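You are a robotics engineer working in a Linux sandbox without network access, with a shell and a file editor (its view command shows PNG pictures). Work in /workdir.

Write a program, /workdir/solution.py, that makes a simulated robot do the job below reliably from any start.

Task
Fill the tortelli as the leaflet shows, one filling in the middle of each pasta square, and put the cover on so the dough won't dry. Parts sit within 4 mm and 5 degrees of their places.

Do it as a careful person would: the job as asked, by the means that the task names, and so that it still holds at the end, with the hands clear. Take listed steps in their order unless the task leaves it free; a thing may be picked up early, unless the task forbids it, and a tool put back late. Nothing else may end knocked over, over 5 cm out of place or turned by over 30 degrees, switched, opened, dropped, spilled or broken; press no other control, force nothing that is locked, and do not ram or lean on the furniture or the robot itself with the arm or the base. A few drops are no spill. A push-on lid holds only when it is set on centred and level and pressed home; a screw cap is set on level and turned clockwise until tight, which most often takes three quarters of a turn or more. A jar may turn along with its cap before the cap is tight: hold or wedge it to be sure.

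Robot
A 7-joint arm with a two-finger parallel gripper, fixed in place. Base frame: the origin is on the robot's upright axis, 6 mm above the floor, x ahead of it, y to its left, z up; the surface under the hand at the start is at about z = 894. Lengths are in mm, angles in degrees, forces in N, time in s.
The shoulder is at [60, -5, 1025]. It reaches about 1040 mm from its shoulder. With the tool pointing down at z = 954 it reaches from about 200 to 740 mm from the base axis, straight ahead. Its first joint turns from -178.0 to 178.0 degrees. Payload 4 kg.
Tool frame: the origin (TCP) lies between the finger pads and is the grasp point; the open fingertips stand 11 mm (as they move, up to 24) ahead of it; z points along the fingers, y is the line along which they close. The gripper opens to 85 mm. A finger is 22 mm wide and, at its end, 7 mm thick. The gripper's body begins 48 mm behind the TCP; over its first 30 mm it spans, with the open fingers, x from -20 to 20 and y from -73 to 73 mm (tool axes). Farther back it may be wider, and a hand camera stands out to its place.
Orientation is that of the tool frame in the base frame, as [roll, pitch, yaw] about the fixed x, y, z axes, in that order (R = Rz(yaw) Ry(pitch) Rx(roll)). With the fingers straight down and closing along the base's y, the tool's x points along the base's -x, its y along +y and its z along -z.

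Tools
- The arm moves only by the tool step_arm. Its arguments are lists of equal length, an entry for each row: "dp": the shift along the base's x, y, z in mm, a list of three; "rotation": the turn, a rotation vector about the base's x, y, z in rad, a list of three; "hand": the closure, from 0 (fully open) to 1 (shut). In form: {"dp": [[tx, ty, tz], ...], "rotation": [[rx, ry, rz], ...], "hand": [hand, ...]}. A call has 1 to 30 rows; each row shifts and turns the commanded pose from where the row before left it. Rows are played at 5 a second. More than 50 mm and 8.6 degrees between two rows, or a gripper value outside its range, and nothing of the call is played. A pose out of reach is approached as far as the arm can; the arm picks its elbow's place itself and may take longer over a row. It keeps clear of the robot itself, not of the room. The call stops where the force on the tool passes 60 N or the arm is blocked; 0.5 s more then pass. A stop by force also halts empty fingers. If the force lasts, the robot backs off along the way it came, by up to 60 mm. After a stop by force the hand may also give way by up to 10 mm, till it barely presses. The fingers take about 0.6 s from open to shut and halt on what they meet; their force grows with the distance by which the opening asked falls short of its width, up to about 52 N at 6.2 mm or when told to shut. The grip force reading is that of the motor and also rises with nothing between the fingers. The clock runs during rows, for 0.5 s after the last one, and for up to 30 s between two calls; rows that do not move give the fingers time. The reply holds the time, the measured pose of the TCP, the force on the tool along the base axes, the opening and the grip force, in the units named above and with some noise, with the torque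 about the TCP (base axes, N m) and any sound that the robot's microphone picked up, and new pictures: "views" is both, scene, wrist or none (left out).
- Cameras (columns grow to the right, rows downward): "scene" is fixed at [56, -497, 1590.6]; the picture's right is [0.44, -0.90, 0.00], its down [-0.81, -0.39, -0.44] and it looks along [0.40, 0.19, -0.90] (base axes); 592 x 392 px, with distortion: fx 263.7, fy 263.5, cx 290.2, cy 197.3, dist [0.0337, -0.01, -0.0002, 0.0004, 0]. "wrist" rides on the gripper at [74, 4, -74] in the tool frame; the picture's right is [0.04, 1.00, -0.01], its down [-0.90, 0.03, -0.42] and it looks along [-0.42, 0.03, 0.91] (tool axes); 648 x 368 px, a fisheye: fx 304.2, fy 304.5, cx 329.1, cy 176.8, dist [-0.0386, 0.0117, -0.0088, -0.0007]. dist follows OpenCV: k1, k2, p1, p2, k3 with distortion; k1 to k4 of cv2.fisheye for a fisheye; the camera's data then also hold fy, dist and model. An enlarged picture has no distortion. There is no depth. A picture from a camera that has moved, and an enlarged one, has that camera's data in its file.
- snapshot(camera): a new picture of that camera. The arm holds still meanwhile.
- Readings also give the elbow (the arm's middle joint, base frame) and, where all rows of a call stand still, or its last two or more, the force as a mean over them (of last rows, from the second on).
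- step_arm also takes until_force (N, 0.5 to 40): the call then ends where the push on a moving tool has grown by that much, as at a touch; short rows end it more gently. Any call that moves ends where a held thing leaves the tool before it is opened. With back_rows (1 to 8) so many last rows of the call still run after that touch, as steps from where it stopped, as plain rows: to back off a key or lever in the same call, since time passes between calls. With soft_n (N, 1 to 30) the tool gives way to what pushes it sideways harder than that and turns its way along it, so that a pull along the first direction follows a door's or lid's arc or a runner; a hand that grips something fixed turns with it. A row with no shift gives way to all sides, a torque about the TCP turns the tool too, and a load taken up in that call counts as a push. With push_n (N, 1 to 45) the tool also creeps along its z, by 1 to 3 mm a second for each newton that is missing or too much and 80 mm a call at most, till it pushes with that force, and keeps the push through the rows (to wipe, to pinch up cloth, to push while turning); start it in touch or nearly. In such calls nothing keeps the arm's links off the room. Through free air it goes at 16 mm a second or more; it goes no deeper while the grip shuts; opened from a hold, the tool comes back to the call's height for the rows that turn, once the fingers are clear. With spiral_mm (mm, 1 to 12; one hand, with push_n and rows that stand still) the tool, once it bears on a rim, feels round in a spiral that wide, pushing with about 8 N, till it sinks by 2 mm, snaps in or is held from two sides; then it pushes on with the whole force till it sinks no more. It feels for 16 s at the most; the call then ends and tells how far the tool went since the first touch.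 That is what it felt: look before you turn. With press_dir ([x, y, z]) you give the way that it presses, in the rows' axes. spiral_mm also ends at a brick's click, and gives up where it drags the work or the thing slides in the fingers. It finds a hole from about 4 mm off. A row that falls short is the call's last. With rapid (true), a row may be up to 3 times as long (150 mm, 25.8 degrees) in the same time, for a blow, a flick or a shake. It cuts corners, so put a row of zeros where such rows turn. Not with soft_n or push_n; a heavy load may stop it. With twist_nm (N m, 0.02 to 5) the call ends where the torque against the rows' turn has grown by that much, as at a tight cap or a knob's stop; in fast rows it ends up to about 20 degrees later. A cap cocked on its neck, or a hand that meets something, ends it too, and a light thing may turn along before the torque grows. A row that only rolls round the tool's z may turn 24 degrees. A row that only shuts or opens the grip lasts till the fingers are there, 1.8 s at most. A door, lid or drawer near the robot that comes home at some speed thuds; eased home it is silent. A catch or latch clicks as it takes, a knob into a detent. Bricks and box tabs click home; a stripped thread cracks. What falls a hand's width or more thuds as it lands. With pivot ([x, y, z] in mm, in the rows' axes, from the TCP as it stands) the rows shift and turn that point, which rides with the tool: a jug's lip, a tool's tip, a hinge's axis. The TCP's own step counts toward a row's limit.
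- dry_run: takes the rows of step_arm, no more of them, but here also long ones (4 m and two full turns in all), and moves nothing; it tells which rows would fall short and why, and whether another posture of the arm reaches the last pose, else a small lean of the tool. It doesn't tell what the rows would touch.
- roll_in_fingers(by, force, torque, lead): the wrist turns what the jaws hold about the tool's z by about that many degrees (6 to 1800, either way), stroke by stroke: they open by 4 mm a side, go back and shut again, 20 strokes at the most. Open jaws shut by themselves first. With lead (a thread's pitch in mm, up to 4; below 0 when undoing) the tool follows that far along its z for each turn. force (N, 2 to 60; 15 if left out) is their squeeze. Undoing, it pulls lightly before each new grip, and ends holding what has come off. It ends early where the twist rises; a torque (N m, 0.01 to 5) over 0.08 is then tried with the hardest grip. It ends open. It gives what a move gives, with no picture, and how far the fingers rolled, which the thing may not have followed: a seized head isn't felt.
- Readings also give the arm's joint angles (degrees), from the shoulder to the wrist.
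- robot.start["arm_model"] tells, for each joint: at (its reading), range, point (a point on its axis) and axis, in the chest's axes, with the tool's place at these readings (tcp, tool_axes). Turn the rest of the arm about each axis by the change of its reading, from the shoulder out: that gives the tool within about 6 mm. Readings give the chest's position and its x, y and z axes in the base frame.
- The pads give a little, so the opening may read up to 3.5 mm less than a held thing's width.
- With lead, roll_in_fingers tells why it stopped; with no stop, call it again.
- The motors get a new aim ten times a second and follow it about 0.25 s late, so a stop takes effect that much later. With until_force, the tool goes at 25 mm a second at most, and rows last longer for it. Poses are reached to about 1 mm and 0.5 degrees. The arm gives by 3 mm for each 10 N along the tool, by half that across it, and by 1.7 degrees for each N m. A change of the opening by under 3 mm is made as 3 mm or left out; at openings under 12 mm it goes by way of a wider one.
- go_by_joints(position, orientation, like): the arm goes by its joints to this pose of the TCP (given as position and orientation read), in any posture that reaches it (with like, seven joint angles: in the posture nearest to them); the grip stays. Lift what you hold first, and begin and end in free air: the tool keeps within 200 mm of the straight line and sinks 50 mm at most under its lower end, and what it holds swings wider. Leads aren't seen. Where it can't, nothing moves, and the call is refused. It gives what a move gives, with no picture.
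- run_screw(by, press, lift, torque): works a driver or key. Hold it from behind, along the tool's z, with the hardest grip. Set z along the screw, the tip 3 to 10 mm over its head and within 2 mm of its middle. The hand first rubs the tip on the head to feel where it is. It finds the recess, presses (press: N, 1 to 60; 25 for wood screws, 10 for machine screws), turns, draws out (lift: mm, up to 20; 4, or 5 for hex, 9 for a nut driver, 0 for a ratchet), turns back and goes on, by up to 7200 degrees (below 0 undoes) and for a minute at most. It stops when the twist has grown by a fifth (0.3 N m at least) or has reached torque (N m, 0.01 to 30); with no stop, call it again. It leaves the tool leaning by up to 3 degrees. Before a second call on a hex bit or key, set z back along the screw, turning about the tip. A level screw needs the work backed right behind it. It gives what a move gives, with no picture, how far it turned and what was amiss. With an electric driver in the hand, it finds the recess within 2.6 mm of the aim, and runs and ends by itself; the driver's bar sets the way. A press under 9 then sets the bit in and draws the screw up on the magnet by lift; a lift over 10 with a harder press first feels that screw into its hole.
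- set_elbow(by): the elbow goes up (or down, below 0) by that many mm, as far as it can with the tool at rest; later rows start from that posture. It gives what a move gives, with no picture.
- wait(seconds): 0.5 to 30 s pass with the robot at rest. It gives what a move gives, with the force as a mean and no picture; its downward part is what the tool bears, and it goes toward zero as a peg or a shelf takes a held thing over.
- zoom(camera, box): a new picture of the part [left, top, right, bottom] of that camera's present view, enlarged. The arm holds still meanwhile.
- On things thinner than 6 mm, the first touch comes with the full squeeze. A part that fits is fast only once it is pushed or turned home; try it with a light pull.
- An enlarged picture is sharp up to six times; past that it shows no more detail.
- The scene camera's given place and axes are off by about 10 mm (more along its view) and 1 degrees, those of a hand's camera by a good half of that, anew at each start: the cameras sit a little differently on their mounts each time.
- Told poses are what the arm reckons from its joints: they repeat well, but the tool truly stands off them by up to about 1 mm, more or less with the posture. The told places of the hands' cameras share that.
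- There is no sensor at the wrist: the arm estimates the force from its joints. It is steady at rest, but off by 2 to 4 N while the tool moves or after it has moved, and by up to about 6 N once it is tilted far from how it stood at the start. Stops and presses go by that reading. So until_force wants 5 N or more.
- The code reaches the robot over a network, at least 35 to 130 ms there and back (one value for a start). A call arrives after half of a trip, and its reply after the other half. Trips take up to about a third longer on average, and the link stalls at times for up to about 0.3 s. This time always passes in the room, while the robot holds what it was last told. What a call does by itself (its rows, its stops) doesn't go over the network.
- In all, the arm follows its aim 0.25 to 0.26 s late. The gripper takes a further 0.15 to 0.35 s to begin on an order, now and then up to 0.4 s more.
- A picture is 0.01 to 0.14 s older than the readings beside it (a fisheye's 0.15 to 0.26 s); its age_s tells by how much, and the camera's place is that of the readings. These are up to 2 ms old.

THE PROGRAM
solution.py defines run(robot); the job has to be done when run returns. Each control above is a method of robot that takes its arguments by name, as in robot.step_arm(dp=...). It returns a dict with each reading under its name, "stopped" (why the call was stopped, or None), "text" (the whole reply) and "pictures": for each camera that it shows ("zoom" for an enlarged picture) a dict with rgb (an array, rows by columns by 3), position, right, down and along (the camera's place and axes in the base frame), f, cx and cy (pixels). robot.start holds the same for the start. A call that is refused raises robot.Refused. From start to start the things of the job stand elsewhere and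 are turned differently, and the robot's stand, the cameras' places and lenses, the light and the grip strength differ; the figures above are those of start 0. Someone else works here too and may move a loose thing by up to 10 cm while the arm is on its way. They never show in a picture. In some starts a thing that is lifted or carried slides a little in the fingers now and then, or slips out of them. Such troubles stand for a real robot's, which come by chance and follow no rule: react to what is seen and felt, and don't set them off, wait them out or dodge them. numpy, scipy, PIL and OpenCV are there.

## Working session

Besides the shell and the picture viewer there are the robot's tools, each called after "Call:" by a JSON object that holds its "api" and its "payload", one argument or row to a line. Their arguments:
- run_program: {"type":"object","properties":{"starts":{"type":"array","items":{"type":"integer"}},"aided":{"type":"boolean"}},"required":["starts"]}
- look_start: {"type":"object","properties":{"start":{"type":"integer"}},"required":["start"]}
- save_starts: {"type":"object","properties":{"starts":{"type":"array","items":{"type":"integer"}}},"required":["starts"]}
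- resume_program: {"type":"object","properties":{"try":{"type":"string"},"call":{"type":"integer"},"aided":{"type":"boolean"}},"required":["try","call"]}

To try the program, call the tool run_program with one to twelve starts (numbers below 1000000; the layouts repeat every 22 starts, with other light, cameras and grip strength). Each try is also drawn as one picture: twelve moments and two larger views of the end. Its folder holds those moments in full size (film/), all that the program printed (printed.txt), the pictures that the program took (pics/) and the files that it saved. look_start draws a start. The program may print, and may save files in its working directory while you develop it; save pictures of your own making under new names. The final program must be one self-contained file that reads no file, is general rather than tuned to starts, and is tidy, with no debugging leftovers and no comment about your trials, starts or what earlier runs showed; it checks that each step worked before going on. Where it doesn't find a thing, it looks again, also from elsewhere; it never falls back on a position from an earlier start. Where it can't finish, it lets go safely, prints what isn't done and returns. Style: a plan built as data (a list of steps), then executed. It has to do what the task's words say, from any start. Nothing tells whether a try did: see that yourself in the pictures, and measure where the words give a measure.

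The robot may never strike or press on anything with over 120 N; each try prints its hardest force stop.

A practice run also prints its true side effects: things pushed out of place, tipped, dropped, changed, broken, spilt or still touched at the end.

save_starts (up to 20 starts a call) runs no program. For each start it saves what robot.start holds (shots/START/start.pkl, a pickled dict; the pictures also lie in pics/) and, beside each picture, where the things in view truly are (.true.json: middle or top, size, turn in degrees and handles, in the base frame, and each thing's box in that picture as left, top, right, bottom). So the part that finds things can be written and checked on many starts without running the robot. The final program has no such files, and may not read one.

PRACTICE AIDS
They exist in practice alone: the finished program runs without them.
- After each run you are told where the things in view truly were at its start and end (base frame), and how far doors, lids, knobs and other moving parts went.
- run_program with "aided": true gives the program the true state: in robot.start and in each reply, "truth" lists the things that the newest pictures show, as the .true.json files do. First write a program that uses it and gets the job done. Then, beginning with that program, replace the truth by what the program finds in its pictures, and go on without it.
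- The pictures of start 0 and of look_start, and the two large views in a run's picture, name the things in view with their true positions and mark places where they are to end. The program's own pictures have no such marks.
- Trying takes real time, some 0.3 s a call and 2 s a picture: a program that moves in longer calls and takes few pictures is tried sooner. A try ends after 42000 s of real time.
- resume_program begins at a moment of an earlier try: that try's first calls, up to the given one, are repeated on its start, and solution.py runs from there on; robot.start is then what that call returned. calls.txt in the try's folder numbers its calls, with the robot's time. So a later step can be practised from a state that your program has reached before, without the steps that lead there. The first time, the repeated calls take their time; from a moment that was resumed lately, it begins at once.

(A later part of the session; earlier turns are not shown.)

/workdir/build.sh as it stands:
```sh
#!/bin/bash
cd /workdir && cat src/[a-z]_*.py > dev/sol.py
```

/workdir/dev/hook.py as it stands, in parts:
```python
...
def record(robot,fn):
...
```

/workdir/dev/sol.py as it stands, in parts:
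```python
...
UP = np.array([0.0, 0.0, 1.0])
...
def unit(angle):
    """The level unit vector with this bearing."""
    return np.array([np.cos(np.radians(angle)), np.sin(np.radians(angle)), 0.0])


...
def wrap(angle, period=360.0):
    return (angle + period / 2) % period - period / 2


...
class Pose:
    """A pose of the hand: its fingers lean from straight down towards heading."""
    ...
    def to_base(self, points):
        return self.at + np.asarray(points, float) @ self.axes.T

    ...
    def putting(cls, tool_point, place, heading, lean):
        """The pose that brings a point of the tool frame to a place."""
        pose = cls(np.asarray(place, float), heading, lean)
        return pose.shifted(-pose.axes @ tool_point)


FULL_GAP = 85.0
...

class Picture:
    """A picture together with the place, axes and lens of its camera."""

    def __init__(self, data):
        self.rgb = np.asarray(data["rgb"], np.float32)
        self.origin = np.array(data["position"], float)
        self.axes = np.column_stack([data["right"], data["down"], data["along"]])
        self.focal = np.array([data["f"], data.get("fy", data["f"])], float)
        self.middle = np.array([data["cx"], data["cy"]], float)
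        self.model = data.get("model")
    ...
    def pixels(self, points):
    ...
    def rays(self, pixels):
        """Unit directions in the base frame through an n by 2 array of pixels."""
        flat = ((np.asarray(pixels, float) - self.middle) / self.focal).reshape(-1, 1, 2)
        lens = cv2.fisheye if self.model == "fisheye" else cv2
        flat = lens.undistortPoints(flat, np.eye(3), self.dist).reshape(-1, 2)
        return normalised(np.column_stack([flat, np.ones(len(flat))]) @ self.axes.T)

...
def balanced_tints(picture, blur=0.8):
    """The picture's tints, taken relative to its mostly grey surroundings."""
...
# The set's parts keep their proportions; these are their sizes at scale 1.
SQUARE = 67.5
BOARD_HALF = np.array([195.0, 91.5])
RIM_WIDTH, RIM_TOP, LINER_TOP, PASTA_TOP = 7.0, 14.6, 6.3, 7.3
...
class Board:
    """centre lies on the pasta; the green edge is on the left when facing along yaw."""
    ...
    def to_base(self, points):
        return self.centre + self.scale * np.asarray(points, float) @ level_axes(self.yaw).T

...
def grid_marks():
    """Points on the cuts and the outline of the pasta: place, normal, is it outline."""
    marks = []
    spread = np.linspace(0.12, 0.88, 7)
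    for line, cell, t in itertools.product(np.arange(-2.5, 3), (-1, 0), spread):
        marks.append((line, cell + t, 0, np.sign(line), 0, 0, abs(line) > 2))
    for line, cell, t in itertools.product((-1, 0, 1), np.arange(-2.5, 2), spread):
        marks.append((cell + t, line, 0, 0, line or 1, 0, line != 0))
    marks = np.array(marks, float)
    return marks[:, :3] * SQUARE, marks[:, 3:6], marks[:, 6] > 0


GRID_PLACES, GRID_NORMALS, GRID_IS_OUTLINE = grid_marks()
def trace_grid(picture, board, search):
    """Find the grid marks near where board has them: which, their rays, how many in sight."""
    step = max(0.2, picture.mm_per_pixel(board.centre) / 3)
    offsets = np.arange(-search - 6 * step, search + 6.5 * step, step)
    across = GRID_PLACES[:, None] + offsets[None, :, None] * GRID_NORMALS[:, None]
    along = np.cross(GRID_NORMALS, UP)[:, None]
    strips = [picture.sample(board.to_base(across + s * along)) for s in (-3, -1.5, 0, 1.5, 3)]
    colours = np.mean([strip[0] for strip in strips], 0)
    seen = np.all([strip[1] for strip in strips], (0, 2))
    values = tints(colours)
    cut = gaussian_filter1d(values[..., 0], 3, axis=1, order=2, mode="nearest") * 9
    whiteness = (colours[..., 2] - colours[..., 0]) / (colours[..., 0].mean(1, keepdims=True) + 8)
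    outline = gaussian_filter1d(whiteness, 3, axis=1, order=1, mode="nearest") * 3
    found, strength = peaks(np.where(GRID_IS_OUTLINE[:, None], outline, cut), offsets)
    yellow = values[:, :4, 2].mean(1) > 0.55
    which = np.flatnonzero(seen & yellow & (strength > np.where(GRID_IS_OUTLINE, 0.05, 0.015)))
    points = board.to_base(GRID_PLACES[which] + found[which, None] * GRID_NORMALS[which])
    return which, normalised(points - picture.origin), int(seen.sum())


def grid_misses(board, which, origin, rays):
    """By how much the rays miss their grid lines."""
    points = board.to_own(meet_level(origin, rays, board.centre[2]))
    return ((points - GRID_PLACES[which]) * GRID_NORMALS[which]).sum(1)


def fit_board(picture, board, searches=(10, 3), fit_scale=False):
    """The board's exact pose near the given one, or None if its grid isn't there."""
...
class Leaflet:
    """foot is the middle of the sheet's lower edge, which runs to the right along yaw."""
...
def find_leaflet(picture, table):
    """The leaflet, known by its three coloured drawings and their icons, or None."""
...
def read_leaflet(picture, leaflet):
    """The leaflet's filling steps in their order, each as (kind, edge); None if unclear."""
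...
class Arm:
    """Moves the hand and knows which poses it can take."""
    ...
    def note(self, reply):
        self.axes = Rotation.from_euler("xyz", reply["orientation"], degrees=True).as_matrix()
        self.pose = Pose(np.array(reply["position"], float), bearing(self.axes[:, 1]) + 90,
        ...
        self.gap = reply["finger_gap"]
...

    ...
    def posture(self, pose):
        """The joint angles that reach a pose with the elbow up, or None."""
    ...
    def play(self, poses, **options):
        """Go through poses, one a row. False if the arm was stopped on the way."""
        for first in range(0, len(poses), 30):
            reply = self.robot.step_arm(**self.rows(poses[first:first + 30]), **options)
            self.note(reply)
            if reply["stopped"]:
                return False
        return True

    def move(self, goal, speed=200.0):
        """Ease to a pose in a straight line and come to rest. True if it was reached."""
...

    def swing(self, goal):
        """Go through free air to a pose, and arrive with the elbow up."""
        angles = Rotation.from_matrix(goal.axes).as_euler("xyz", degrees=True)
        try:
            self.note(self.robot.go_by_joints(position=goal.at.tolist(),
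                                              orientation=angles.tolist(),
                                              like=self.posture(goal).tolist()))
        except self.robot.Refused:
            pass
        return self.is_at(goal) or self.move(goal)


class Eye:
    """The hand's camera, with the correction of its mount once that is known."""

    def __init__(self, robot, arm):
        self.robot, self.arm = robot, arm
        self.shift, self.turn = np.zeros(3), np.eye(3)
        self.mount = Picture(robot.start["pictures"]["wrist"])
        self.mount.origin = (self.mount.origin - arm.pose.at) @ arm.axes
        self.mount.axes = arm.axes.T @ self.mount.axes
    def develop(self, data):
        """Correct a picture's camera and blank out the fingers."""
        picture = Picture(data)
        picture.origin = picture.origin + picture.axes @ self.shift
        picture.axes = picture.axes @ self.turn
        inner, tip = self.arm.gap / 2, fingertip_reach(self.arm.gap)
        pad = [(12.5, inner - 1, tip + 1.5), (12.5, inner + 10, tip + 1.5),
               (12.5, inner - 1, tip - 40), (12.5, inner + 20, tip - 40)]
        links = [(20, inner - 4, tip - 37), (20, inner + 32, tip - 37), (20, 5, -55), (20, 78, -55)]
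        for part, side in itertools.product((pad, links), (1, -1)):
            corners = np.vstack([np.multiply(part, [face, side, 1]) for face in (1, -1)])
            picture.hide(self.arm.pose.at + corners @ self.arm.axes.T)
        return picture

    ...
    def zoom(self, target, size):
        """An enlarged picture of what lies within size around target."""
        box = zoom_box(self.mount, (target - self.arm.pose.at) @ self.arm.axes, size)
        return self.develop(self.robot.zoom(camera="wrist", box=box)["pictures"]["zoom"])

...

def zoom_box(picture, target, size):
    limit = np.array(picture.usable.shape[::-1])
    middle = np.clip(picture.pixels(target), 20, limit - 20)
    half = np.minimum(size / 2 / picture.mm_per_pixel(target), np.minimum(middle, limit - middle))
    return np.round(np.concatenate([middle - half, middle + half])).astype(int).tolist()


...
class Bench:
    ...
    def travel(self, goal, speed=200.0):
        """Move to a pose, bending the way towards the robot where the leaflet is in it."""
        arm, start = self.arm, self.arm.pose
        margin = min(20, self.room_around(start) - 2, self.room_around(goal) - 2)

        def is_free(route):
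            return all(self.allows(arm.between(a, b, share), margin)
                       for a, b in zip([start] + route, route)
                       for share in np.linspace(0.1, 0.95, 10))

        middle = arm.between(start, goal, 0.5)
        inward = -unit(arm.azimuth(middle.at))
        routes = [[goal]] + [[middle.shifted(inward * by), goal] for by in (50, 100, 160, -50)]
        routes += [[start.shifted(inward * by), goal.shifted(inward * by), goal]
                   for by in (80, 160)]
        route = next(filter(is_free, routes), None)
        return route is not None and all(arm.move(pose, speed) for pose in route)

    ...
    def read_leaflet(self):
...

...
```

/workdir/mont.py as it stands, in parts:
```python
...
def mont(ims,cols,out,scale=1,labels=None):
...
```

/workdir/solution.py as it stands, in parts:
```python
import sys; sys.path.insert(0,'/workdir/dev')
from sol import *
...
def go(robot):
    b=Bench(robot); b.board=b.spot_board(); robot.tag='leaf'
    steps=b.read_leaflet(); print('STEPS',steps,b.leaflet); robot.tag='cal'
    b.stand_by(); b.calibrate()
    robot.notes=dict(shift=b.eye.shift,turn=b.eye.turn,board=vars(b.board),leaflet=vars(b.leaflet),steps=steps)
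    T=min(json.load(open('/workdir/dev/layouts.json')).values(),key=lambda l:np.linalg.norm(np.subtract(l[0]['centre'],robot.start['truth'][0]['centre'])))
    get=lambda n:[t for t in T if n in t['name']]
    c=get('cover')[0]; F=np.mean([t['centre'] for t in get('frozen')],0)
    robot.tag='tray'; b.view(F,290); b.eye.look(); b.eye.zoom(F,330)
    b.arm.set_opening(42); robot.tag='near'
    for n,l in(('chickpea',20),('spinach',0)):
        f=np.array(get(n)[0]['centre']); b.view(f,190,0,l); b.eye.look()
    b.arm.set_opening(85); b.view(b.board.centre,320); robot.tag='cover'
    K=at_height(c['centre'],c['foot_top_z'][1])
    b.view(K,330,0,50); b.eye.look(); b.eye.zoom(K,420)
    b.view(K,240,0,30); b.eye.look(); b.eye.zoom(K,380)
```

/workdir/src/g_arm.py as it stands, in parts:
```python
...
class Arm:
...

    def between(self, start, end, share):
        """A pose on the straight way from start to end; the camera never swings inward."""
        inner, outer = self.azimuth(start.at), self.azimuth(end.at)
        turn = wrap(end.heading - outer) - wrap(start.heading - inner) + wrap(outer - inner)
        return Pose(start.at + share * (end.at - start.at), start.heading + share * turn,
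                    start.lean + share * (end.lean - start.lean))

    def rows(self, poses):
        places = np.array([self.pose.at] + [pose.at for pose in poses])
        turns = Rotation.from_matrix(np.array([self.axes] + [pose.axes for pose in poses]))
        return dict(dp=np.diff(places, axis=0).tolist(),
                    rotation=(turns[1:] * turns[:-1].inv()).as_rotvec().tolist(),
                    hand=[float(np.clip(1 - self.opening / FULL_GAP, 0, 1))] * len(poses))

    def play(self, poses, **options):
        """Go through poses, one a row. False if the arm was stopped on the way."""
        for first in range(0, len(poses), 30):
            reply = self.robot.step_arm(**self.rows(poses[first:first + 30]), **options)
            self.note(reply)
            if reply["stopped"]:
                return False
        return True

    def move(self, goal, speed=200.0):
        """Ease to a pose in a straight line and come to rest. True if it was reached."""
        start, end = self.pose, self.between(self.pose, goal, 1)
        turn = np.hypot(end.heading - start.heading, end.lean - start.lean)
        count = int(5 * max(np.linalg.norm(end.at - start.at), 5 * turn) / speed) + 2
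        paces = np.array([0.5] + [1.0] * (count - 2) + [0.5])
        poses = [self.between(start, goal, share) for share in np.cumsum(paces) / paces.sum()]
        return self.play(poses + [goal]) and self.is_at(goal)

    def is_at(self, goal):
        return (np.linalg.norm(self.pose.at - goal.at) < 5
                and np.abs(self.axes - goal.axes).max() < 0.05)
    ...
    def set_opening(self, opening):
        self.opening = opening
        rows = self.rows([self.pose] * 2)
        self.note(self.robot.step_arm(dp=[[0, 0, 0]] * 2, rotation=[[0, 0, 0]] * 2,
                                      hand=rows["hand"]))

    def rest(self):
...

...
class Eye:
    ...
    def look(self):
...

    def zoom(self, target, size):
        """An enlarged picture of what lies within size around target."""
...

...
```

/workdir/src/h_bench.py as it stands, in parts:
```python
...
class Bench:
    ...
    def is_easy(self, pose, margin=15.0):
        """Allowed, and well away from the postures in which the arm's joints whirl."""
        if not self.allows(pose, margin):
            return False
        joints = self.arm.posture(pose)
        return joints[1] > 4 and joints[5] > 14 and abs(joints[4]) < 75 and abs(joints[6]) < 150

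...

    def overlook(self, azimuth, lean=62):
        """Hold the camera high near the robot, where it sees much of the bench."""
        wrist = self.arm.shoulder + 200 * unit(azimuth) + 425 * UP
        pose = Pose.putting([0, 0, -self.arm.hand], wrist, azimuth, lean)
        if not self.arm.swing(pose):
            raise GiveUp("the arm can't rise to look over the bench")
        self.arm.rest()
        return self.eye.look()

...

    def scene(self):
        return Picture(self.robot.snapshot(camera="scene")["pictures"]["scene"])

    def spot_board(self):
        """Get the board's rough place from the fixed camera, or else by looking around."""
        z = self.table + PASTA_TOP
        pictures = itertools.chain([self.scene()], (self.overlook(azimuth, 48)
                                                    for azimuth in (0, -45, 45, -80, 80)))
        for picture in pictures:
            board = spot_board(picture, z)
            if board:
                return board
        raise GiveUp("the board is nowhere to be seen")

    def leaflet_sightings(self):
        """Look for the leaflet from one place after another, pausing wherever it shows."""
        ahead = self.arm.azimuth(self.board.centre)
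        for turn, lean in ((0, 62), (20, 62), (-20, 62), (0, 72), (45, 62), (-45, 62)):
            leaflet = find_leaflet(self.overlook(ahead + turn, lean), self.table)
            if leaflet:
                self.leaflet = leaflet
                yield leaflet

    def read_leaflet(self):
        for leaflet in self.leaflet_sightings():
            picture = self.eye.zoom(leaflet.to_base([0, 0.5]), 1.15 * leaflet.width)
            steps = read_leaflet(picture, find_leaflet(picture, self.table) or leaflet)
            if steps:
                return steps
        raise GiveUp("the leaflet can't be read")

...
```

```bash
cd /workdir && cut -c1-220 runs/008_start33/log.txt | grep -v look$; grep -E "CAL|STEPS|REFUSED|swing" runs/008_start26/log.txt | cut -c1-250
```

```text
1 spot_board/scene
2 read_leaflet/leaflet_sightings/overlook/swing t8.3 p[434.7,-289.5,1304.2] q[-35,-16,2,102,1,32,-1] F[0.3,0.2,-1.6] g85.2 
3 read_leaflet/leaflet_sightings/overlook/rest t9.3 p[434.6,-289.5,1304.3] q[-35,-16,2,102,1,32,-1] F[0.3,0.3,-1.5] g85.2 
5 read_leaflet/zoom
6 read_leaflet/leaflet_sightings/overlook/swing t11.1 p[510.6,-143.8,1304.6] q[-17,-16,0,102,1,32,0] F[-0.3,-0.5,-2.7] g85.2 
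7 read_leaflet/leaflet_sightings/overlook/rest t12.2 p[510.8,-143.7,1304.5] q[-17,-16,0,102,0,32,0] F[0.1,-0.1,-2.8] g85.2 
9 read_leaflet/zoom
STEPS [('spinach', 'green'), ('chickpea', 'ochre')] Leaflet(foot=array([ 790.85096855, -278.23670866,  894.44921665]), yaw=-83.01412053550679, width=np.float64(424.998393285553))
10 stand_by/swing t15.5 p[455.3,-305.9,1194.6] q[-36,11,3,70,-1,79,1] F[-0.2,-0.1,0.9] g85.2 
11 view/travel/move/play t16.8 p[450.9,-293.7,1117.0] q[-35,6,3,92,0,57,0] F[-0.4,0.4,0.6] g85.2 
13 view/travel/move/play t19.9 p[469.0,-186.9,1041.2] q[6,10,1,120,65,53,-113] F[-1.9,1.5,-1.7] g85.2 
15 view/travel/move/play t26.4 p[468.7,-386.3,1033.8] q[-59,37,-4,62,-22,84,98] F[-0.9,0.0,-0.7] g85.2 
17 view/travel/move/play t29.6 p[487.2,-309.1,983.7] q[-23,23,18,93,-10,51,9] F[-0.6,1.6,0.8] g85.2 
19 view/travel/move/play t33.0 p[562.3,-270.2,1033.6] q[5,42,44,61,-3,82,-80] F[1.1,3.3,-2.6] g85.2 
21 view/travel/move/play t36.4 p[519.2,-331.2,1053.3] q[-28,37,19,53,-11,91,6] F[-1.0,0.6,-0.9] g85.2 
CAL [0.1 1.1 3.5] [ 0.95  0.36 -0.21] Board(centre=array([ 530.59087944, -342.57249861,  905.24326222]), yaw=np.float64(142.06402237278036), scale=np.float64(0.9660642476068092)) 0.11909105273286968 [175, 179, 182, 107, 
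23 view/travel/move/play t40.3 p[494.5,1.3,1110.7] q[3,6,3,91,0,69,0] F[0.9,1.0,0.0] g85.2 
25 zoom
26 set_opening t42.0 p[494.6,0.9,1110.7] q[3,6,3,91,0,69,0] F[1.0,0.9,-0.1] g41.5 
27 view/travel/move/play t43.8 p[589.1,-29.0,1004.8] q[0,19,4,95,-3,47,2] F[0.6,-1.0,0.3] g41.5 
29 view/travel/move/play t45.4 p[582.6,19.9,1021.2] q[4,30,3,70,-1,80,1] F[0.9,0.8,-1.8] g41.5 
31 set_opening t47.0 p[582.4,20.1,1021.0] q[4,30,3,70,-1,80,1] F[0.5,0.8,-2.1] g84.8 
32 view/travel/move/play t49.7 p[460.9,-283.4,1121.1] q[-19,6,18,92,-3,57,2] F[-1.1,2.2,-0.2] g84.8 
33 view/travel/move/play t52.1 p[585.5,-512.0,1126.8] q[-33,27,18,77,-18,28,12] F[-0.1,0.5,-1.2] g84.8 
35 zoom
36 view/travel/move/play t53.9 p[639.4,-569.0,1083.5] q[-39,50,19,34,-18,62,6] F[-1.2,-0.2,-2.4] g84.8 
38 zoom
REFUSED go_by_joints it found no way there; nothing moved
2 overlook/swing/move/play t1.5 p[378.0,-69.7,1212.8] q[112,-26,83,70,27,118,175] F[1.0,0.1,-0.7] g85.1 
    steps=b.read_leaflet(); print('STEPS',steps,b.leaflet); robot.tag='cal'
```

```bash
cd /workdir && python3 - <<'E'
import re
p='src/g_arm.py'; s=open(p).read()
a=s.index('    def swing(self, goal):'); b=s.index('class Eye:')
s=s[:a]+'''    def tool_at(self, joints):
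        """The place and axes of the tool at these joint angles."""
        model = self.robot.start["arm_model"]
        place, axes = np.array(model["tcp"]), Rotation.from_matrix(np.transpose(model["tool_axes"]))
        chain = zip(model["point"], model["axis"], joints - np.array(model["at"]))
        for point, axis, change in reversed(list(chain)):
            turn = Rotation.from_rotvec(change * np.array(axis), degrees=True)
            place, axes = point + turn.apply(place - point), turn * axes
        return place + self.robot.start["chest position"], axes

    def turn_joints(self, joints, halvings=2):
        """Go through free air to these joint angles, by halves if the whole way is refused."""
        place, axes = self.tool_at(joints)
        try:
            self.note(self.robot.go_by_joints(
                position=place.tolist(), like=joints.tolist(),
                orientation=axes.as_euler("xyz", degrees=True).tolist()))
            return True
        except self.robot.Refused:
            middle = (self.joints + joints) / 2
            stays_high = self.tool_at(middle)[0][2] > min(place[2], self.pose.at[2]) - 50
            return (halvings > 0 and stays_high and self.turn_joints(middle, halvings - 1)
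                    and self.turn_joints(joints, halvings - 1))

    def swing(self, goal):
        """Go through free air to about this pose, and arrive with the elbow up."""
        return self.turn_joints(self.posture(goal)) or self.move(goal)

    def raise_elbow(self):
        """Bring the elbow back up if it has drifted to one side."""
        if abs(self.joints[2]) > 25:
            try:
                self.note(self.robot.set_elbow(by=100))
            except self.robot.Refused:
                pass


'''+s[b:]
open(p,'w').write(s)
p='src/h_bench.py'; s=open(p).read()
s=s.replace("        arm, start = self.arm, self.arm.pose\n","        self.arm.raise_elbow()\n        arm, start = self.arm, self.arm.pose\n")
open(p,'w').write(s)
E
./build.sh; cat > dev/load.py <<'E'
import sys; sys.path[:0]=['/workdir/dev','/workdir']
import sol,pickle,json,glob,types,time
from sol import *
from mont import mont
LAY=json.load(open('/workdir/dev/layouts.json'))
def truth(s,n): return [t for t in LAY[str(s%22)] if n in t['name']]
class Run:
    def __init__(s,path):
        s.path=path; s.start_no=int(path.rstrip('/').split('start')[-1]); d=pickle.load(open(path+'/data.pkl','rb')); s.calls=d['calls']; s.notes=d['notes']; s.start=d['start']
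        if s.notes: s.board=Board(**s.notes['board']); s.leaflet=Leaflet(**s.notes['leaflet'])
    def pics(s,tag=None,name=None,raw=False,fn=None,only=None):
        rob=types.SimpleNamespace(start=s.start); arm=Arm(rob); eye=Eye(rob,arm); out=[]
        if s.notes and not raw: eye.shift,eye.turn=s.notes['shift'],s.notes['turn']
        for n,c in enumerate(s.calls,1):
            r=c['reply']
            if 'position' in r and c['name']!='dry_run': arm.note(r)
            if r.get('pictures') and c['kw'].get('camera')=='wrist' and tag in(None,c['tag']) and name in(None,c['name']) and (fn is None or fn in c['stack']) and (only is None or n in only):
                p=eye.develop(list(r['pictures'].values())[0]); p.n=n; p.truth=r.get('truth'); p.pose=arm.pose; p.tool=arm.axes; p.gap=arm.gap; p.stack=c['stack']; out.append(p)
        return out
def bgr(im): return np.ascontiguousarray(np.clip(im,0,255).astype(np.uint8)[...,::-1])
E
python3 - <<'E'
import sys; sys.path.insert(0,'/workdir/dev')
from load import *
r=Run('runs/008_start33'); ims=[]
for p in r.pics('leaf','zoom',raw=True):
    l=find_leaflet(p,897); print(l, l and read_leaflet(p,l)); ims.append(bgr(p.rgb*(0.6+0.4*p.usable[...,None])))
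    v=balanced_tints(p); ims.append(((v[...,1]-.3*v[...,2])*400+128).clip(0,255).astype(np.uint8))
mont(ims,4,'view/a.png',.7)
for p in r.pics('cal'):
    b=fit_board(p,r.board,fit_scale=True); w,ry,n=trace_grid(p,b,3); m=grid_misses(b,w,p.origin,ry)
    print(b.centre.round(1),round(b.yaw,2),round(b.scale,4),len(w),n,[ (k,round(np.median(m[sel]),2)) for ax in(0,1) for k in (0,.5,1,1.5,2.5) if (sel:=(abs(GRID_NORMALS[w,ax])>0)&np.isclose(abs(GRID_PLACES[w,ax]),k*SQUARE)).any()].__repr__().replace('np.float64',''))
a=Arm(types.SimpleNamespace(start=r.start))
for c in r.calls[10:22]:
    if c['name']=='step_arm': a.note(c['reply']); print(a.joints.round(),a.posture(a.pose).round(),(a.tool_at(a.joints)[0]-a.pose.at).round(1),(a.tool_at(a.posture(a.pose))[0]-a.pose.at).round(1), np.abs(a.tool_at(a.posture(a.pose))[1].as_matrix()-a.axes).max().round(3))
E
```

```text
None None
Leaflet(foot=array([ 785.19447036, -277.97242258,  897.        ]), yaw=-82.52111273082916, width=np.float64(427.17868532861644)) [('spinach', 'green'), ('chickpea', 'ochre')]
[ 530.7 -342.6  905.2] 142.11 0.9724 175 175 [(0.5, (0.32)), (1.5, (1.19)), (2.5, (0.15)), (0, (0.0)), (1, (-0.65))]
[ 530.2 -342.2  905.2] 142.07 0.9747 178 182 [(0.5, (0.33)), (1.5, (0.93)), (2.5, (0.31)), (0, (0.0)), (1, (-0.6))]
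[ 531.4 -343.2  905.2] 142.12 0.9768 183 183 [(0.5, (0.4)), (1.5, (1.03)), (2.5, (0.01)), (0, (-0.04)), (1, (-0.57))]
[ 529.9 -341.9  905.2] 141.94 0.966 110 110 [(0.5, (0.45)), (1.5, (0.71)), (0, (0.03)), (1, (-0.24))]
[ 530.6 -342.5  905.2] 142.11 0.9734 182 182 [(0.5, (0.32)), (1.5, (1.0)), (2.5, (0.08)), (0, (0.02)), (1, (-0.57))]
[ 530.8 -342.9  905.2] 141.99 0.9668 141 141 [(0.5, (0.5)), (1.5, (0.93)), (2.5, (-0.05)), (0, (0.01)), (1, (-0.19))]
[-35.   6.   3.  92.  -0.  57.  -0.] [-37.   6.   0.  92.   1.  57.  -1.] [ 0.4 -0.  -0. ] [ 0.7  1.2 -0.1] 0.003
[   6.   10.    1.  120.   65.   53. -113.] [   5.   10.    0.  120.   65.   53. -114.] [0.5 0.3 0.2] [-0.4  1.1 -0.3] 0.002
[-59.  37.  -4.  62. -22.  84.  98.] [-57.  36.   0.  63. -25.  84.  99.] [-0.   0.5  0.2] [1.  0.9 0.1] 0.003
[-23.  23.  18.  93. -10.  51.   9.] [-36.  22.   0.  92.  -0.  50.   0.] [0.3 0.5 0.1] [ 0.6  1.2 -0.1] 0.002
[  5.  42.  44.  61.  -3.  82. -80.] [-15.  38.   0.  60.  25.  85. -99.] [-0.1  0.3 -0.4] [ 0.1  1.3 -0.2] 0.001
[-28.  37.  19.  53. -11.  91.   6.] [-36.  37.   0.  53.  -0.  90.  -0.] [-0.5 -0.1 -0.1] [ 0.6  1.2 -0.1] 0.0
```

View /workdir/view/a.png

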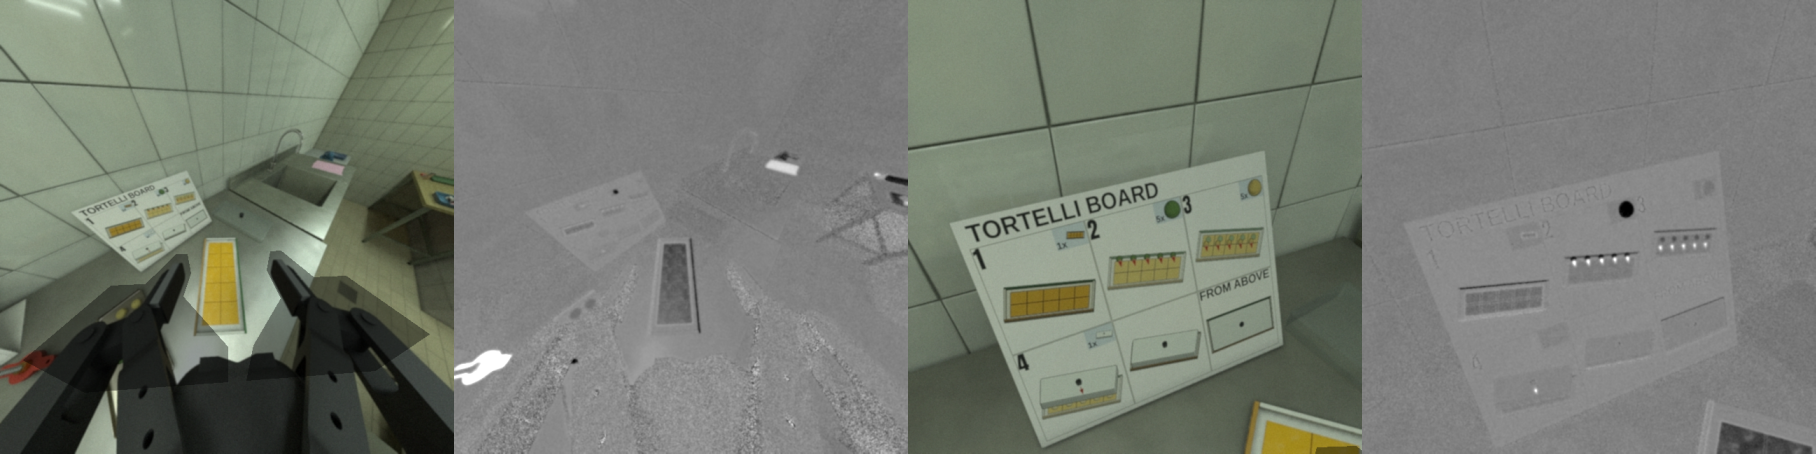

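```bash
cd /workdir && python3 - <<'E'
import sys; sys.path.insert(0,'/workdir/dev')
from load import *
r=Run('runs/008_start33'); W=Picture(r.start['pictures']['wrist'])
d=pickle.load(open('runs/006_start0/data.pkl','rb')); W0=Picture(d['start']['pictures']['wrist'])
Z=[(W,c['kw']['box'],c['reply']['pictures']['zoom']) for c in r.calls if c['name']=='zoom']+[(W0,x['box'],x['pic']) for x in d['shots'] if x['box'] and x['cam']=='wrist'][:4]
for w,b,z in Z:
    ry=w.rays([[b[0],b[1]],[b[2],b[1]],[b[2],b[3]],[b[0],b[3]]])@w.axes; u=ry[:,:2]/ry[:,2:]
    print(b,u.min(0).round(3),u.max(0).round(3),'|',np.round([-z['cx']/z['f'],-z['cy']/z['f'],(648-z['cx'])/z['f'],(648-z['cy'])/z['f']],3))
import inspect
src=inspect.getsource(sol.trace_grid)
for name,rep in (('lin','(colours[..., 2]/colours[..., 2].max(1,keepdims=True).clip(1))**2.2'),('blue','(colours[..., 2]/colours[..., 2].max(1,keepdims=True).clip(1))'),('lin diff','(colours[..., 2]**2.2-colours[...,0]**2.2)/(colours[..., 0].mean(1,keepdims=True)+8)**2.2')):
  exec(src.replace('(colours[..., 2] - colours[..., 0]) / (colours[..., 0].mean(1, keepdims=True) + 8)',rep),vars(sol)); print(name,end=' ')
  for p in r.pics('cal'):
    b=fit_board(p,r.board,fit_scale=True); w,ry,n=sol.trace_grid(p,b,3); m=grid_misses(b,w,p.origin,ry)
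    N=GRID_NORMALS[w];P=GRID_PLACES[w]; A=np.column_stack([N[:,:2],np.cross(P,N)[:,2],(P*N).sum(1),GRID_IS_OUTLINE[w]])
    x=least_squares(lambda x:A@x-m,np.zeros(5),loss='soft_l1',f_scale=.2); print(f'{SQUARE*b.scale*(1+x.x[3]):.2f}/{x.x[4]:.2f}/{np.median(abs(x.fun)):.2f}',end='  ')
  print()
E
```

```text
[3, 0, 274, 257] [-3.779 -2.129] [-0.148  0.51 ] | [-2.143 -2.143  2.146  2.146]
[164, 0, 454, 199] [-0.641 -0.733] [0.527 0.07 ] | [-0.64  -0.915  0.527  0.253]
[137, 0, 504, 270] [-0.799 -0.781] [0.803 0.343] | [-0.799 -1.019  0.803  0.583]
[113, 0, 526, 263] [-0.97  -0.836] [0.959 0.332] | [-0.97  -1.216  0.96   0.713]
[65, 0, 576, 269] [-1.474 -1.036] [1.483 0.418] | [-1.474 -1.787  1.484  1.171]
[165, 0, 279, 76] [-0.717 -0.771] [-0.174 -0.349] | [-0.717 -0.831 -0.174 -0.289]
[236, 43, 419, 226] [-0.343 -0.493] [0.331 0.169] | [-0.343 -0.499  0.331  0.175]
[241, 189, 373, 320] [-0.328  0.04 ] [0.159 0.532] | [-0.33   0.04   0.162  0.532]
[124, 0, 531, 336] [-0.989 -0.852] [0.965 0.737] | [-0.989 -1.034  0.965  0.92 ]
lin 66.41/-0.75/0.09  66.48/-0.50/0.07  66.56/-0.64/0.12  66.02/-0.62/0.06  66.32/-0.64/0.10  66.08/-0.50/0.09  
blue 66.42/-1.42/0.09  66.41/-1.16/0.10  66.52/-1.16/0.08  66.02/-1.03/0.06  66.29/-1.16/0.12  66.03/-1.01/0.14  
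lin diff 66.42/-0.63/0.10  66.52/-0.47/0.10  66.58/-0.57/0.12  66.02/-0.57/0.06  66.34/-0.57/0.11  66.10/-0.41/0.08  
```

```bash
cd /workdir && python3 - <<'E'
p='src/c_board.py'; s=open(p).read()
s=s.replace("SQUARE = 67.5\n","SQUARE, HALF_CUT = 68.3, 0.55\n")
s=s.replace("""    return marks[:, :3] * SQUARE, marks[:, 3:6], marks[:, 6] > 0
""","""    normals, is_outline = marks[:, 3:6], marks[:, 6:]
    return marks[:, :3] * SQUARE - HALF_CUT * is_outline * normals, normals, is_outline[:, 0] > 0
""")
s=s.replace("""    whiteness = (colours[..., 2] - colours[..., 0]) / (colours[..., 0].mean(1, keepdims=True) + 8)
""","""    light = (colours / (colours[:, :, :1].mean(1, keepdims=True) + 8)) ** GAMMA
    whiteness = light[..., 2] - light[..., 0]
""")
open(p,'w').write(s)
p='src/b_camera.py'; s=open(p).read()
s=s.replace("\nclass Picture:","\nGAMMA = 2.2\n\n\nclass Picture:")
open(p,'w').write(s)
p='src/g_arm.py'; s=open(p).read()
s=s[:s.index('def zoom_box')]
s=s.replace('''        """An enlarged picture of what lies within size around target."""
        box = zoom_box(self.mount, (target - self.arm.pose.at) @ self.arm.axes, size)
''','''        """An enlarged picture, size wide, around target; it comes out square for any box."""
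        mount, target = self.mount, (target - self.arm.pose.at) @ self.arm.axes
        ends = mount.pixels(target + np.outer([-size / 2, size / 2], mount.axes[:, 0]))
        widest = mount.middle[0] + 0.8 * mount.focal[0] * np.array([-1, 1])
        left, right = np.clip(ends[:, 0], widest[0] + [0, 40], widest[1] - [40, 0])
        row = np.clip(ends[:, 1].mean(), 12, len(mount.usable) - 12)
        box = [int(value) for value in (left, row - 12, right, row + 12)]
''')
s=s.replace("links = [(20, inner - 4, tip - 37), (20, inner + 32, tip - 37), (20, 5, -55), (20, 78, -55)]","links = [(20, inner - 4, tip - 37), (20, inner + 32, tip - 37), (20, 0, -50), (38, 0, -75),\n                 (20, 78, -75)]")
open(p,'w').write(s)
E
./build.sh
```

```text
(no output)
```

Call:
{"api": "run_program", "payload": {
  "starts": [26,34,36],
  "aided": true
}}

```text
start 26: the program ran to its end; ended at 8 s after 7 calls; force stops 0; side effects: none; picture: runs/009_start26/film.png
truly, at the start (base frame, mm): lined tortelli board middle [507.0, -418.0, 912.0], turned -22.0 degrees; frozen chickpea filling middle [630.0, -45.0, 920.0], turned 143.0 degrees; frozen chickpea filling middle [565.0, -153.0, 920.0], turned -72.0 degrees; frozen chickpea filling middle [729.0, -126.0, 920.0], turned 48.0 degrees; frozen chickpea filling middle [679.0, -50.0, 920.0], turned 85.0 degrees; frozen chickpea filling middle [627.0, -115.0, 920.0], turned 66.0 degrees; frozen spinach filling middle [529.0, -122.0, 920.0], turned -147.0 degrees; frozen spinach filling middle [563.0, -89.0, 920.0], turned 68.0 degrees; frozen spinach filling middle [677.0, -128.0, 920.0], turned -129.0 degrees; frozen spinach filling middle [743.0, -78.0, 920.0], turned -143.0 degrees;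 frozen spinach filling middle [508.0, -82.0, 920.0], turned 7.0 degrees; clear pasta cover middle [553.0, -686.0, 939.0], turned 2.0 degrees; black top knob middle [553.0, 15.0, 917.0], turned -149.0 degrees; filling tray middle [631.0, -101.0, 910.0], turned -87.0 degrees; thumb nut middle [579.0, 158.0, 912.0], turned -145.0 degrees; wooden cross handle middle [638.0, 93.0, 913.0], turned -135.0 degrees
truly, at the end (base frame, mm): lined tortelli board middle [507.0, -418.0, 912.0], turned -22.0 degrees; frozen chickpea filling middle [630.0, -45.0, 920.0], turned 143.0 degrees; frozen chickpea filling middle [565.0, -153.0, 920.0], turned -72.0 degrees; frozen chickpea filling middle [729.0, -126.0, 920.0], turned 48.0 degrees; frozen chickpea filling middle [679.0, -50.0, 920.0], turned 85.0 degrees; frozen chickpea filling middle [627.0, -115.0, 920.0], turned 66.0 degrees; frozen spinach filling middle [529.0, -122.0, 920.0], turned -147.0 degrees; frozen spinach filling middle [563.0, -89.0, 920.0], turned 68.0 degrees; frozen spinach filling middle [677.0, -128.0, 920.0], turned -129.0 degrees; frozen spinach filling middle [743.0, -78.0, 920.0], turned -143.0 degrees; frozen spinach filling middle [508.0, -82.0, 920.0], turned 7.0 degrees; clear pasta cover middle [553.0, -686.0, 939.0], turned 2.0 degrees; filling tray middle [631.0, -101.0, 910.0], turned -87.0 degrees
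EXC Refused('row 1 steps farther than a row can; nothing moved')

start 34: the program ran to its end; ended at 49 s after 36 calls; force stops 0; side effects: none; picture: runs/009_start34/film.png
truly, at the start (base frame, mm): lined tortelli board middle [648.0, -136.0, 907.0], turned -92.0 degrees; frozen chickpea filling middle [716.0, 223.0, 915.0], turned 91.0 degrees; frozen chickpea filling middle [577.0, 168.0, 915.0], turned 154.0 degrees; frozen chickpea filling middle [529.0, 154.0, 915.0], turned -47.0 degrees; frozen chickpea filling middle [646.0, 258.0, 915.0], turned 158.0 degrees; frozen chickpea filling middle [662.0, 214.0, 915.0], turned -74.0 degrees; frozen spinach filling middle [609.0, 220.0, 915.0], turned 163.0 degrees; frozen spinach filling middle [686.0, 285.0, 915.0], turned -105.0 degrees; frozen spinach filling middle [622.0, 178.0, 915.0], turned -140.0 degrees; frozen spinach filling middle [488.0, 204.0, 915.0], turned 163.0 degrees; frozen spinach filling middle [552.0, 217.0, 915.0], turned 140.0 degrees; clear pasta cover middle [737.0, -476.0, 933.0], turned 9.0 degrees; filling tray middle [618.0, 200.0, 906.0], turned -68.0 degrees; black top knob middle [541.0, 377.0, 913.0], turned -144.0 degrees
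truly, at the end (base frame, mm): lined tortelli board middle [648.0, -136.0, 907.0], turned -92.0 degrees; frozen chickpea filling middle [716.0, 223.0, 915.0], turned 91.0 degrees; frozen chickpea filling middle [577.0, 168.0, 915.0], turned 154.0 degrees; frozen chickpea filling middle [529.0, 154.0, 915.0], turned -47.0 degrees; frozen chickpea filling middle [646.0, 258.0, 915.0], turned 158.0 degrees; frozen chickpea filling middle [662.0, 214.0, 915.0], turned -74.0 degrees; frozen spinach filling middle [609.0, 220.0, 915.0], turned 163.0 degrees; frozen spinach filling middle [686.0, 285.0, 915.0], turned -105.0 degrees; frozen spinach filling middle [622.0, 178.0, 915.0], turned -140.0 degrees; frozen spinach filling middle [488.0, 204.0, 915.0], turned 163.0 degrees; frozen spinach filling middle [552.0, 217.0, 915.0], turned 140.0 degrees; clear pasta cover middle [737.0, -476.0, 933.0], turned 9.0 degrees; tortelli leaflet middle [886.0, -124.0, 1024.0], turned -91.0 degrees

start 36: the program ran to its end; ended at 52 s after 38 calls; force stops 0; side effects: none; picture: runs/009_start36/film.png
truly, at the start (base frame, mm): lined tortelli board middle [513.0, -22.0, 904.0], turned 13.0 degrees; frozen chickpea filling middle [437.0, 304.0, 912.0], turned 31.0 degrees; frozen chickpea filling middle [661.0, 341.0, 912.0], turned -161.0 degrees; frozen chickpea filling middle [537.0, 331.0, 912.0], turned 9.0 degrees; frozen chickpea filling middle [599.0, 351.0, 912.0], turned 178.0 degrees; frozen chickpea filling middle [633.0, 408.0, 912.0], turned 64.0 degrees; frozen spinach filling middle [451.0, 242.0, 912.0], turned -127.0 degrees; frozen spinach filling middle [493.0, 274.0, 912.0], turned 103.0 degrees; frozen spinach filling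 middle [545.0, 267.0, 912.0], turned -161.0 degrees; frozen spinach filling middle [604.0, 290.0, 912.0], turned -29.0 degrees; frozen spinach filling middle [491.0, 326.0, 912.0], turned -164.0 degrees; clear pasta cover middle [645.0, -376.0, 930.0], turned 0.0 degrees; filling tray middle [546.0, 325.0, 902.0], turned -73.0 degrees; tortelli leaflet middle [892.0, 5.0, 1038.0], turned -86.0 degrees
truly, at the end (base frame, mm): lined tortelli board middle [513.0, -22.0, 904.0], turned 13.0 degrees; frozen chickpea filling middle [437.0, 304.0, 912.0], turned 31.0 degrees; frozen chickpea filling middle [661.0, 341.0, 912.0], turned -161.0 degrees; frozen chickpea filling middle [537.0, 331.0, 912.0], turned 9.0 degrees; frozen chickpea filling middle [599.0, 351.0, 912.0], turned 178.0 degrees; frozen chickpea filling middle [633.0, 408.0, 912.0], turned 64.0 degrees; frozen spinach filling middle [451.0, 242.0, 912.0], turned -127.0 degrees; frozen spinach filling middle [493.0, 274.0, 912.0], turned 103.0 degrees; frozen spinach filling middle [545.0, 267.0, 912.0], turned -161.0 degrees; frozen spinach filling middle [604.0, 290.0, 912.0], turned -29.0 degrees; frozen spinach filling middle [491.0, 326.0, 912.0], turned -164.0 degrees; clear pasta cover middle [645.0, -376.0, 930.0], turned 0.0 degrees
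```

```bash
cd /workdir && grep -hE "CAL|STEPS|REFUSED|turn_joints|elbow" runs/009_start*/log.txt | sed 's/np.float64//g' | cut -c1-200
```

```text
REFUSED go_by_joints it found no way there; nothing moved
2 overlook/swing/turn_joints/turn_joints t4.8 p[413.9,-127.6,1266.7] q[31,-22,34,90,14,71,76] F[-1.0,1.8,0.2] g85.1 
REFUSED go_by_joints it found no way there; nothing moved
3 swing/turn_joints/turn_joints/turn_joints t7.7 p[428.6,-206.8,1292.0] q[-5,-19,17,96,7,51,38] F[1.3,2.4,-0.4] g85.1 
REFUSED go_by_joints it found no way there; nothing moved
REFUSED step_arm row 1 steps farther than a row can; nothing moved
    steps=b.read_leaflet(); print('STEPS',steps,b.leaflet); robot.tag='cal'
    return self.turn_joints(self.posture(goal)) or self.move(goal)
2 leaflet_sightings/overlook/swing/turn_joints t7.9 p[513.3,-135.4,1304.5] q[-16,-16,1,102,1,32,-1] F[-0.1,0.7,-0.3] g85.2 
STEPS [('spinach', 'green'), ('chickpea', 'ochre')] Leaflet(foot=array([ 795.54491708, -118.25383757,  894.59478359]), yaw=-90.6508290986204, width=(405.5518405985019))
6 stand_by/swing/turn_joints t12.3 p[538.2,-143.8,1195.3] q[-15,11,3,70,-1,79,1] F[-0.2,-0.2,0.0] g85.2 
17 calibrate/view/travel/raise_elbow t27.9 p[637.4,-61.3,1031.0] q[11,39,9,58,19,84,-94] F[0.4,0.1,-0.3] g85.2 
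CAL [-5.7 -0.1 11. ] [0.1  0.63 0.22] Board(centre=array([ 647.66918527, -134.97831654,  907.03233325]), yaw=(-91.52427961570635), scale=(0.9888826464345681)) 0.08487174715074275 [189, 189, 158, 165, 
24 view/travel/raise_elbow t36.6 p[536.7,172.0,1098.8] q[-6,11,-30,91,8,54,-6] F[0.9,-1.0,-0.7] g41.9 
2 leaflet_sightings/overlook/swing/turn_joints t8.5 p[533.3,-9.1,1304.9] q[-1,-16,0,102,0,32,0] F[-0.1,-2.0,-2.9] g85.1 
STEPS [('spinach', 'green'), ('chickpea', 'ochre')] Leaflet(foot=array([799.38311179,   5.25574172, 894.5677474 ]), yaw=-85.5859506576806, width=(451.4811262396597))
6 stand_by/swing/turn_joints t12.8 p[560.1,-9.9,1195.4] q[0,12,1,70,0,79,0] F[0.3,-1.4,0.6] g85.1 
11 calibrate/view/travel/raise_elbow t18.8 p[389.7,-103.6,1038.0] q[-18,4,51,134,-63,72,134] F[-1.0,-1.9,-0.1] g85.1 
14 calibrate/view/travel/raise_elbow t22.6 p[505.8,-74.7,1025.9] q[-7,23,28,89,-36,81,116] F[-0.5,-1.3,1.6] g85.1 
17 calibrate/view/travel/raise_elbow t27.6 p[472.8,-28.2,978.6] q[22,9,30,113,-9,45,11] F[-1.5,-2.2,1.3] g85.1 
20 calibrate/view/travel/raise_elbow t32.5 p[487.0,33.2,1030.1] q[48,21,36,93,14,71,-96] F[-0.4,-1.7,0.1] g85.1 
CAL [ 5.7  1.6 -2.9] [-0.6  -0.03 -0.04] Board(centre=array([512.67347197, -21.45348452, 903.68457522]), yaw=(13.557536031252347), scale=(0.9672053809410138)) 0.07289559756234727 [162, 177, 166, 104, 
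```

```bash
cd /workdir && python3 - <<'E'
p='src/g_arm.py'; s=open(p).read()
a=s.index('    def between(self'); b=s.index('    def move(self')
s=s[:a]+'''    def between(self, start, end, share):
        """A pose on the straight way from start to end; the camera never swings inward."""
        inner, outer = self.azimuth(start.at), self.azimuth(end.at)
        wound = self.joints[6] if start is self.pose else 0.0
        off_radial = wound + wrap(start.heading - inner - wound)
        turn = wrap(end.heading - outer) - off_radial + wrap(outer - inner)
        return Pose(start.at + share * (end.at - start.at), start.heading + share * turn,
                    start.lean + share * (end.lean - start.lean))

    def rows(self, poses):
        """The shift and the turn from each pose to the next, beginning where the hand is."""
        places = np.array([self.pose.at] + [pose.at for pose in poses])
        turns = Rotation.from_matrix(np.array([self.axes] + [pose.axes for pose in poses]))
        return np.hstack([np.diff(places, axis=0), (turns[1:] * turns[:-1].inv()).as_rotvec()])

    def order(self, rows):
        closure = float(np.clip(1 - self.opening / FULL_GAP, 0, 1))
        return dict(dp=rows[:, :3].tolist(), rotation=rows[:, 3:].tolist(),
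                    hand=[closure] * len(rows))

    def play(self, poses, **options):
        """Go through poses, one a row. False if the arm was stopped on the way."""
        rows = self.rows(poses)
        lengths = np.linalg.norm(rows.reshape(-1, 2, 3), axis=2) / [48.0, np.radians(8.2)]
        parts = lengths.max(1).astype(int) + 1
        rows = np.repeat(rows / parts[:, None], parts, axis=0)
        for first in range(0, len(rows), 30):
            reply = self.robot.step_arm(**self.order(rows[first:first + 30]), **options)
            self.note(reply)
            if reply["stopped"]:
                return False
        return True

'''+s[b:]
s=s.replace('''        rows = self.rows([self.pose] * 2)
        self.note(self.robot.step_arm(dp=[[0, 0, 0]] * 2, rotation=[[0, 0, 0]] * 2,
                                      hand=rows["hand"]))
''','''        self.note(self.robot.step_arm(**self.order(np.zeros((2, 6)))))
''')
s=s.replace("if abs(self.joints[2]) > 25:","if abs(self.joints[2]) > 30 and self.joints[1] > 20:")
open(p,'w').write(s)
p='src/h_bench.py'; s=open(p).read()
s=s.replace("abs(joints[4]) < 75 and abs(joints[6]) < 150","abs(joints[4]) < 50 and abs(joints[6]) < 125")
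a=s.index('    def overlook(self'); b=s.index('    def scene(self')
s=s[:a]+'''    def overlook(self, azimuth, lean=55):
        """Hold the camera high, where it sees much of the bench. True if it got there."""
        wrist = self.arm.shoulder + 345 * unit(azimuth) + 430 * UP
        arrived = self.arm.swing(Pose.putting([0, 0, -self.arm.hand], wrist, azimuth, lean))
        self.arm.rest()
        return arrived

    def overviews(self, azimuths, lean):
        """Pictures from high up, in one direction after another."""
        return (self.eye.look() for azimuth in azimuths if self.overlook(azimuth, lean))

'''+s[b:]
s=s.replace('''        pictures = itertools.chain([self.scene()], (self.overlook(azimuth, 48)
                                                    for azimuth in (0, -45, 45, -80, 80)))
        for picture in pictures:
''','''        for picture in itertools.chain([self.scene()], self.overviews((0, -40, 40, -80, 80), 25)):
''')
s=s.replace('''        for turn, lean in ((0, 62), (20, 62), (-20, 62), (0, 72), (45, 62), (-45, 62)):
            leaflet = find_leaflet(self.overlook(ahead + turn, lean), self.table)
            if leaflet:
                self.leaflet = leaflet
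                yield leaflet
''','''        for lean in (55, 68):
            for picture in self.overviews(ahead + np.array([0, 20, -20, 45, -45]), lean):
                leaflet = find_leaflet(picture, self.table)
                if leaflet:
                    self.leaflet = leaflet
                    yield leaflet
''')
s=s.replace('''            picture = self.eye.zoom(leaflet.to_base([0, 0.5]), 1.15 * leaflet.width)
''','''            middle = leaflet.to_base([0, 0.5])
            self.overlook(self.arm.azimuth(middle))
            picture = self.eye.zoom(middle, 1.25 * leaflet.width)
''')
open(p,'w').write(s)
E
./build.sh; sed -i 's/b.stand_by(); //' solution.py; sed -i "s/b.arm.set_opening(85); b.view(b.board.centre,320); robot.tag='cover'/b.arm.set_opening(85); b.view(b.board.centre,320); robot.tag='over'; list(b.overviews([b.arm.azimuth(b.board.centre)-15],50)); robot.tag='cover'/" solution.py
```

```text
(no output)
```

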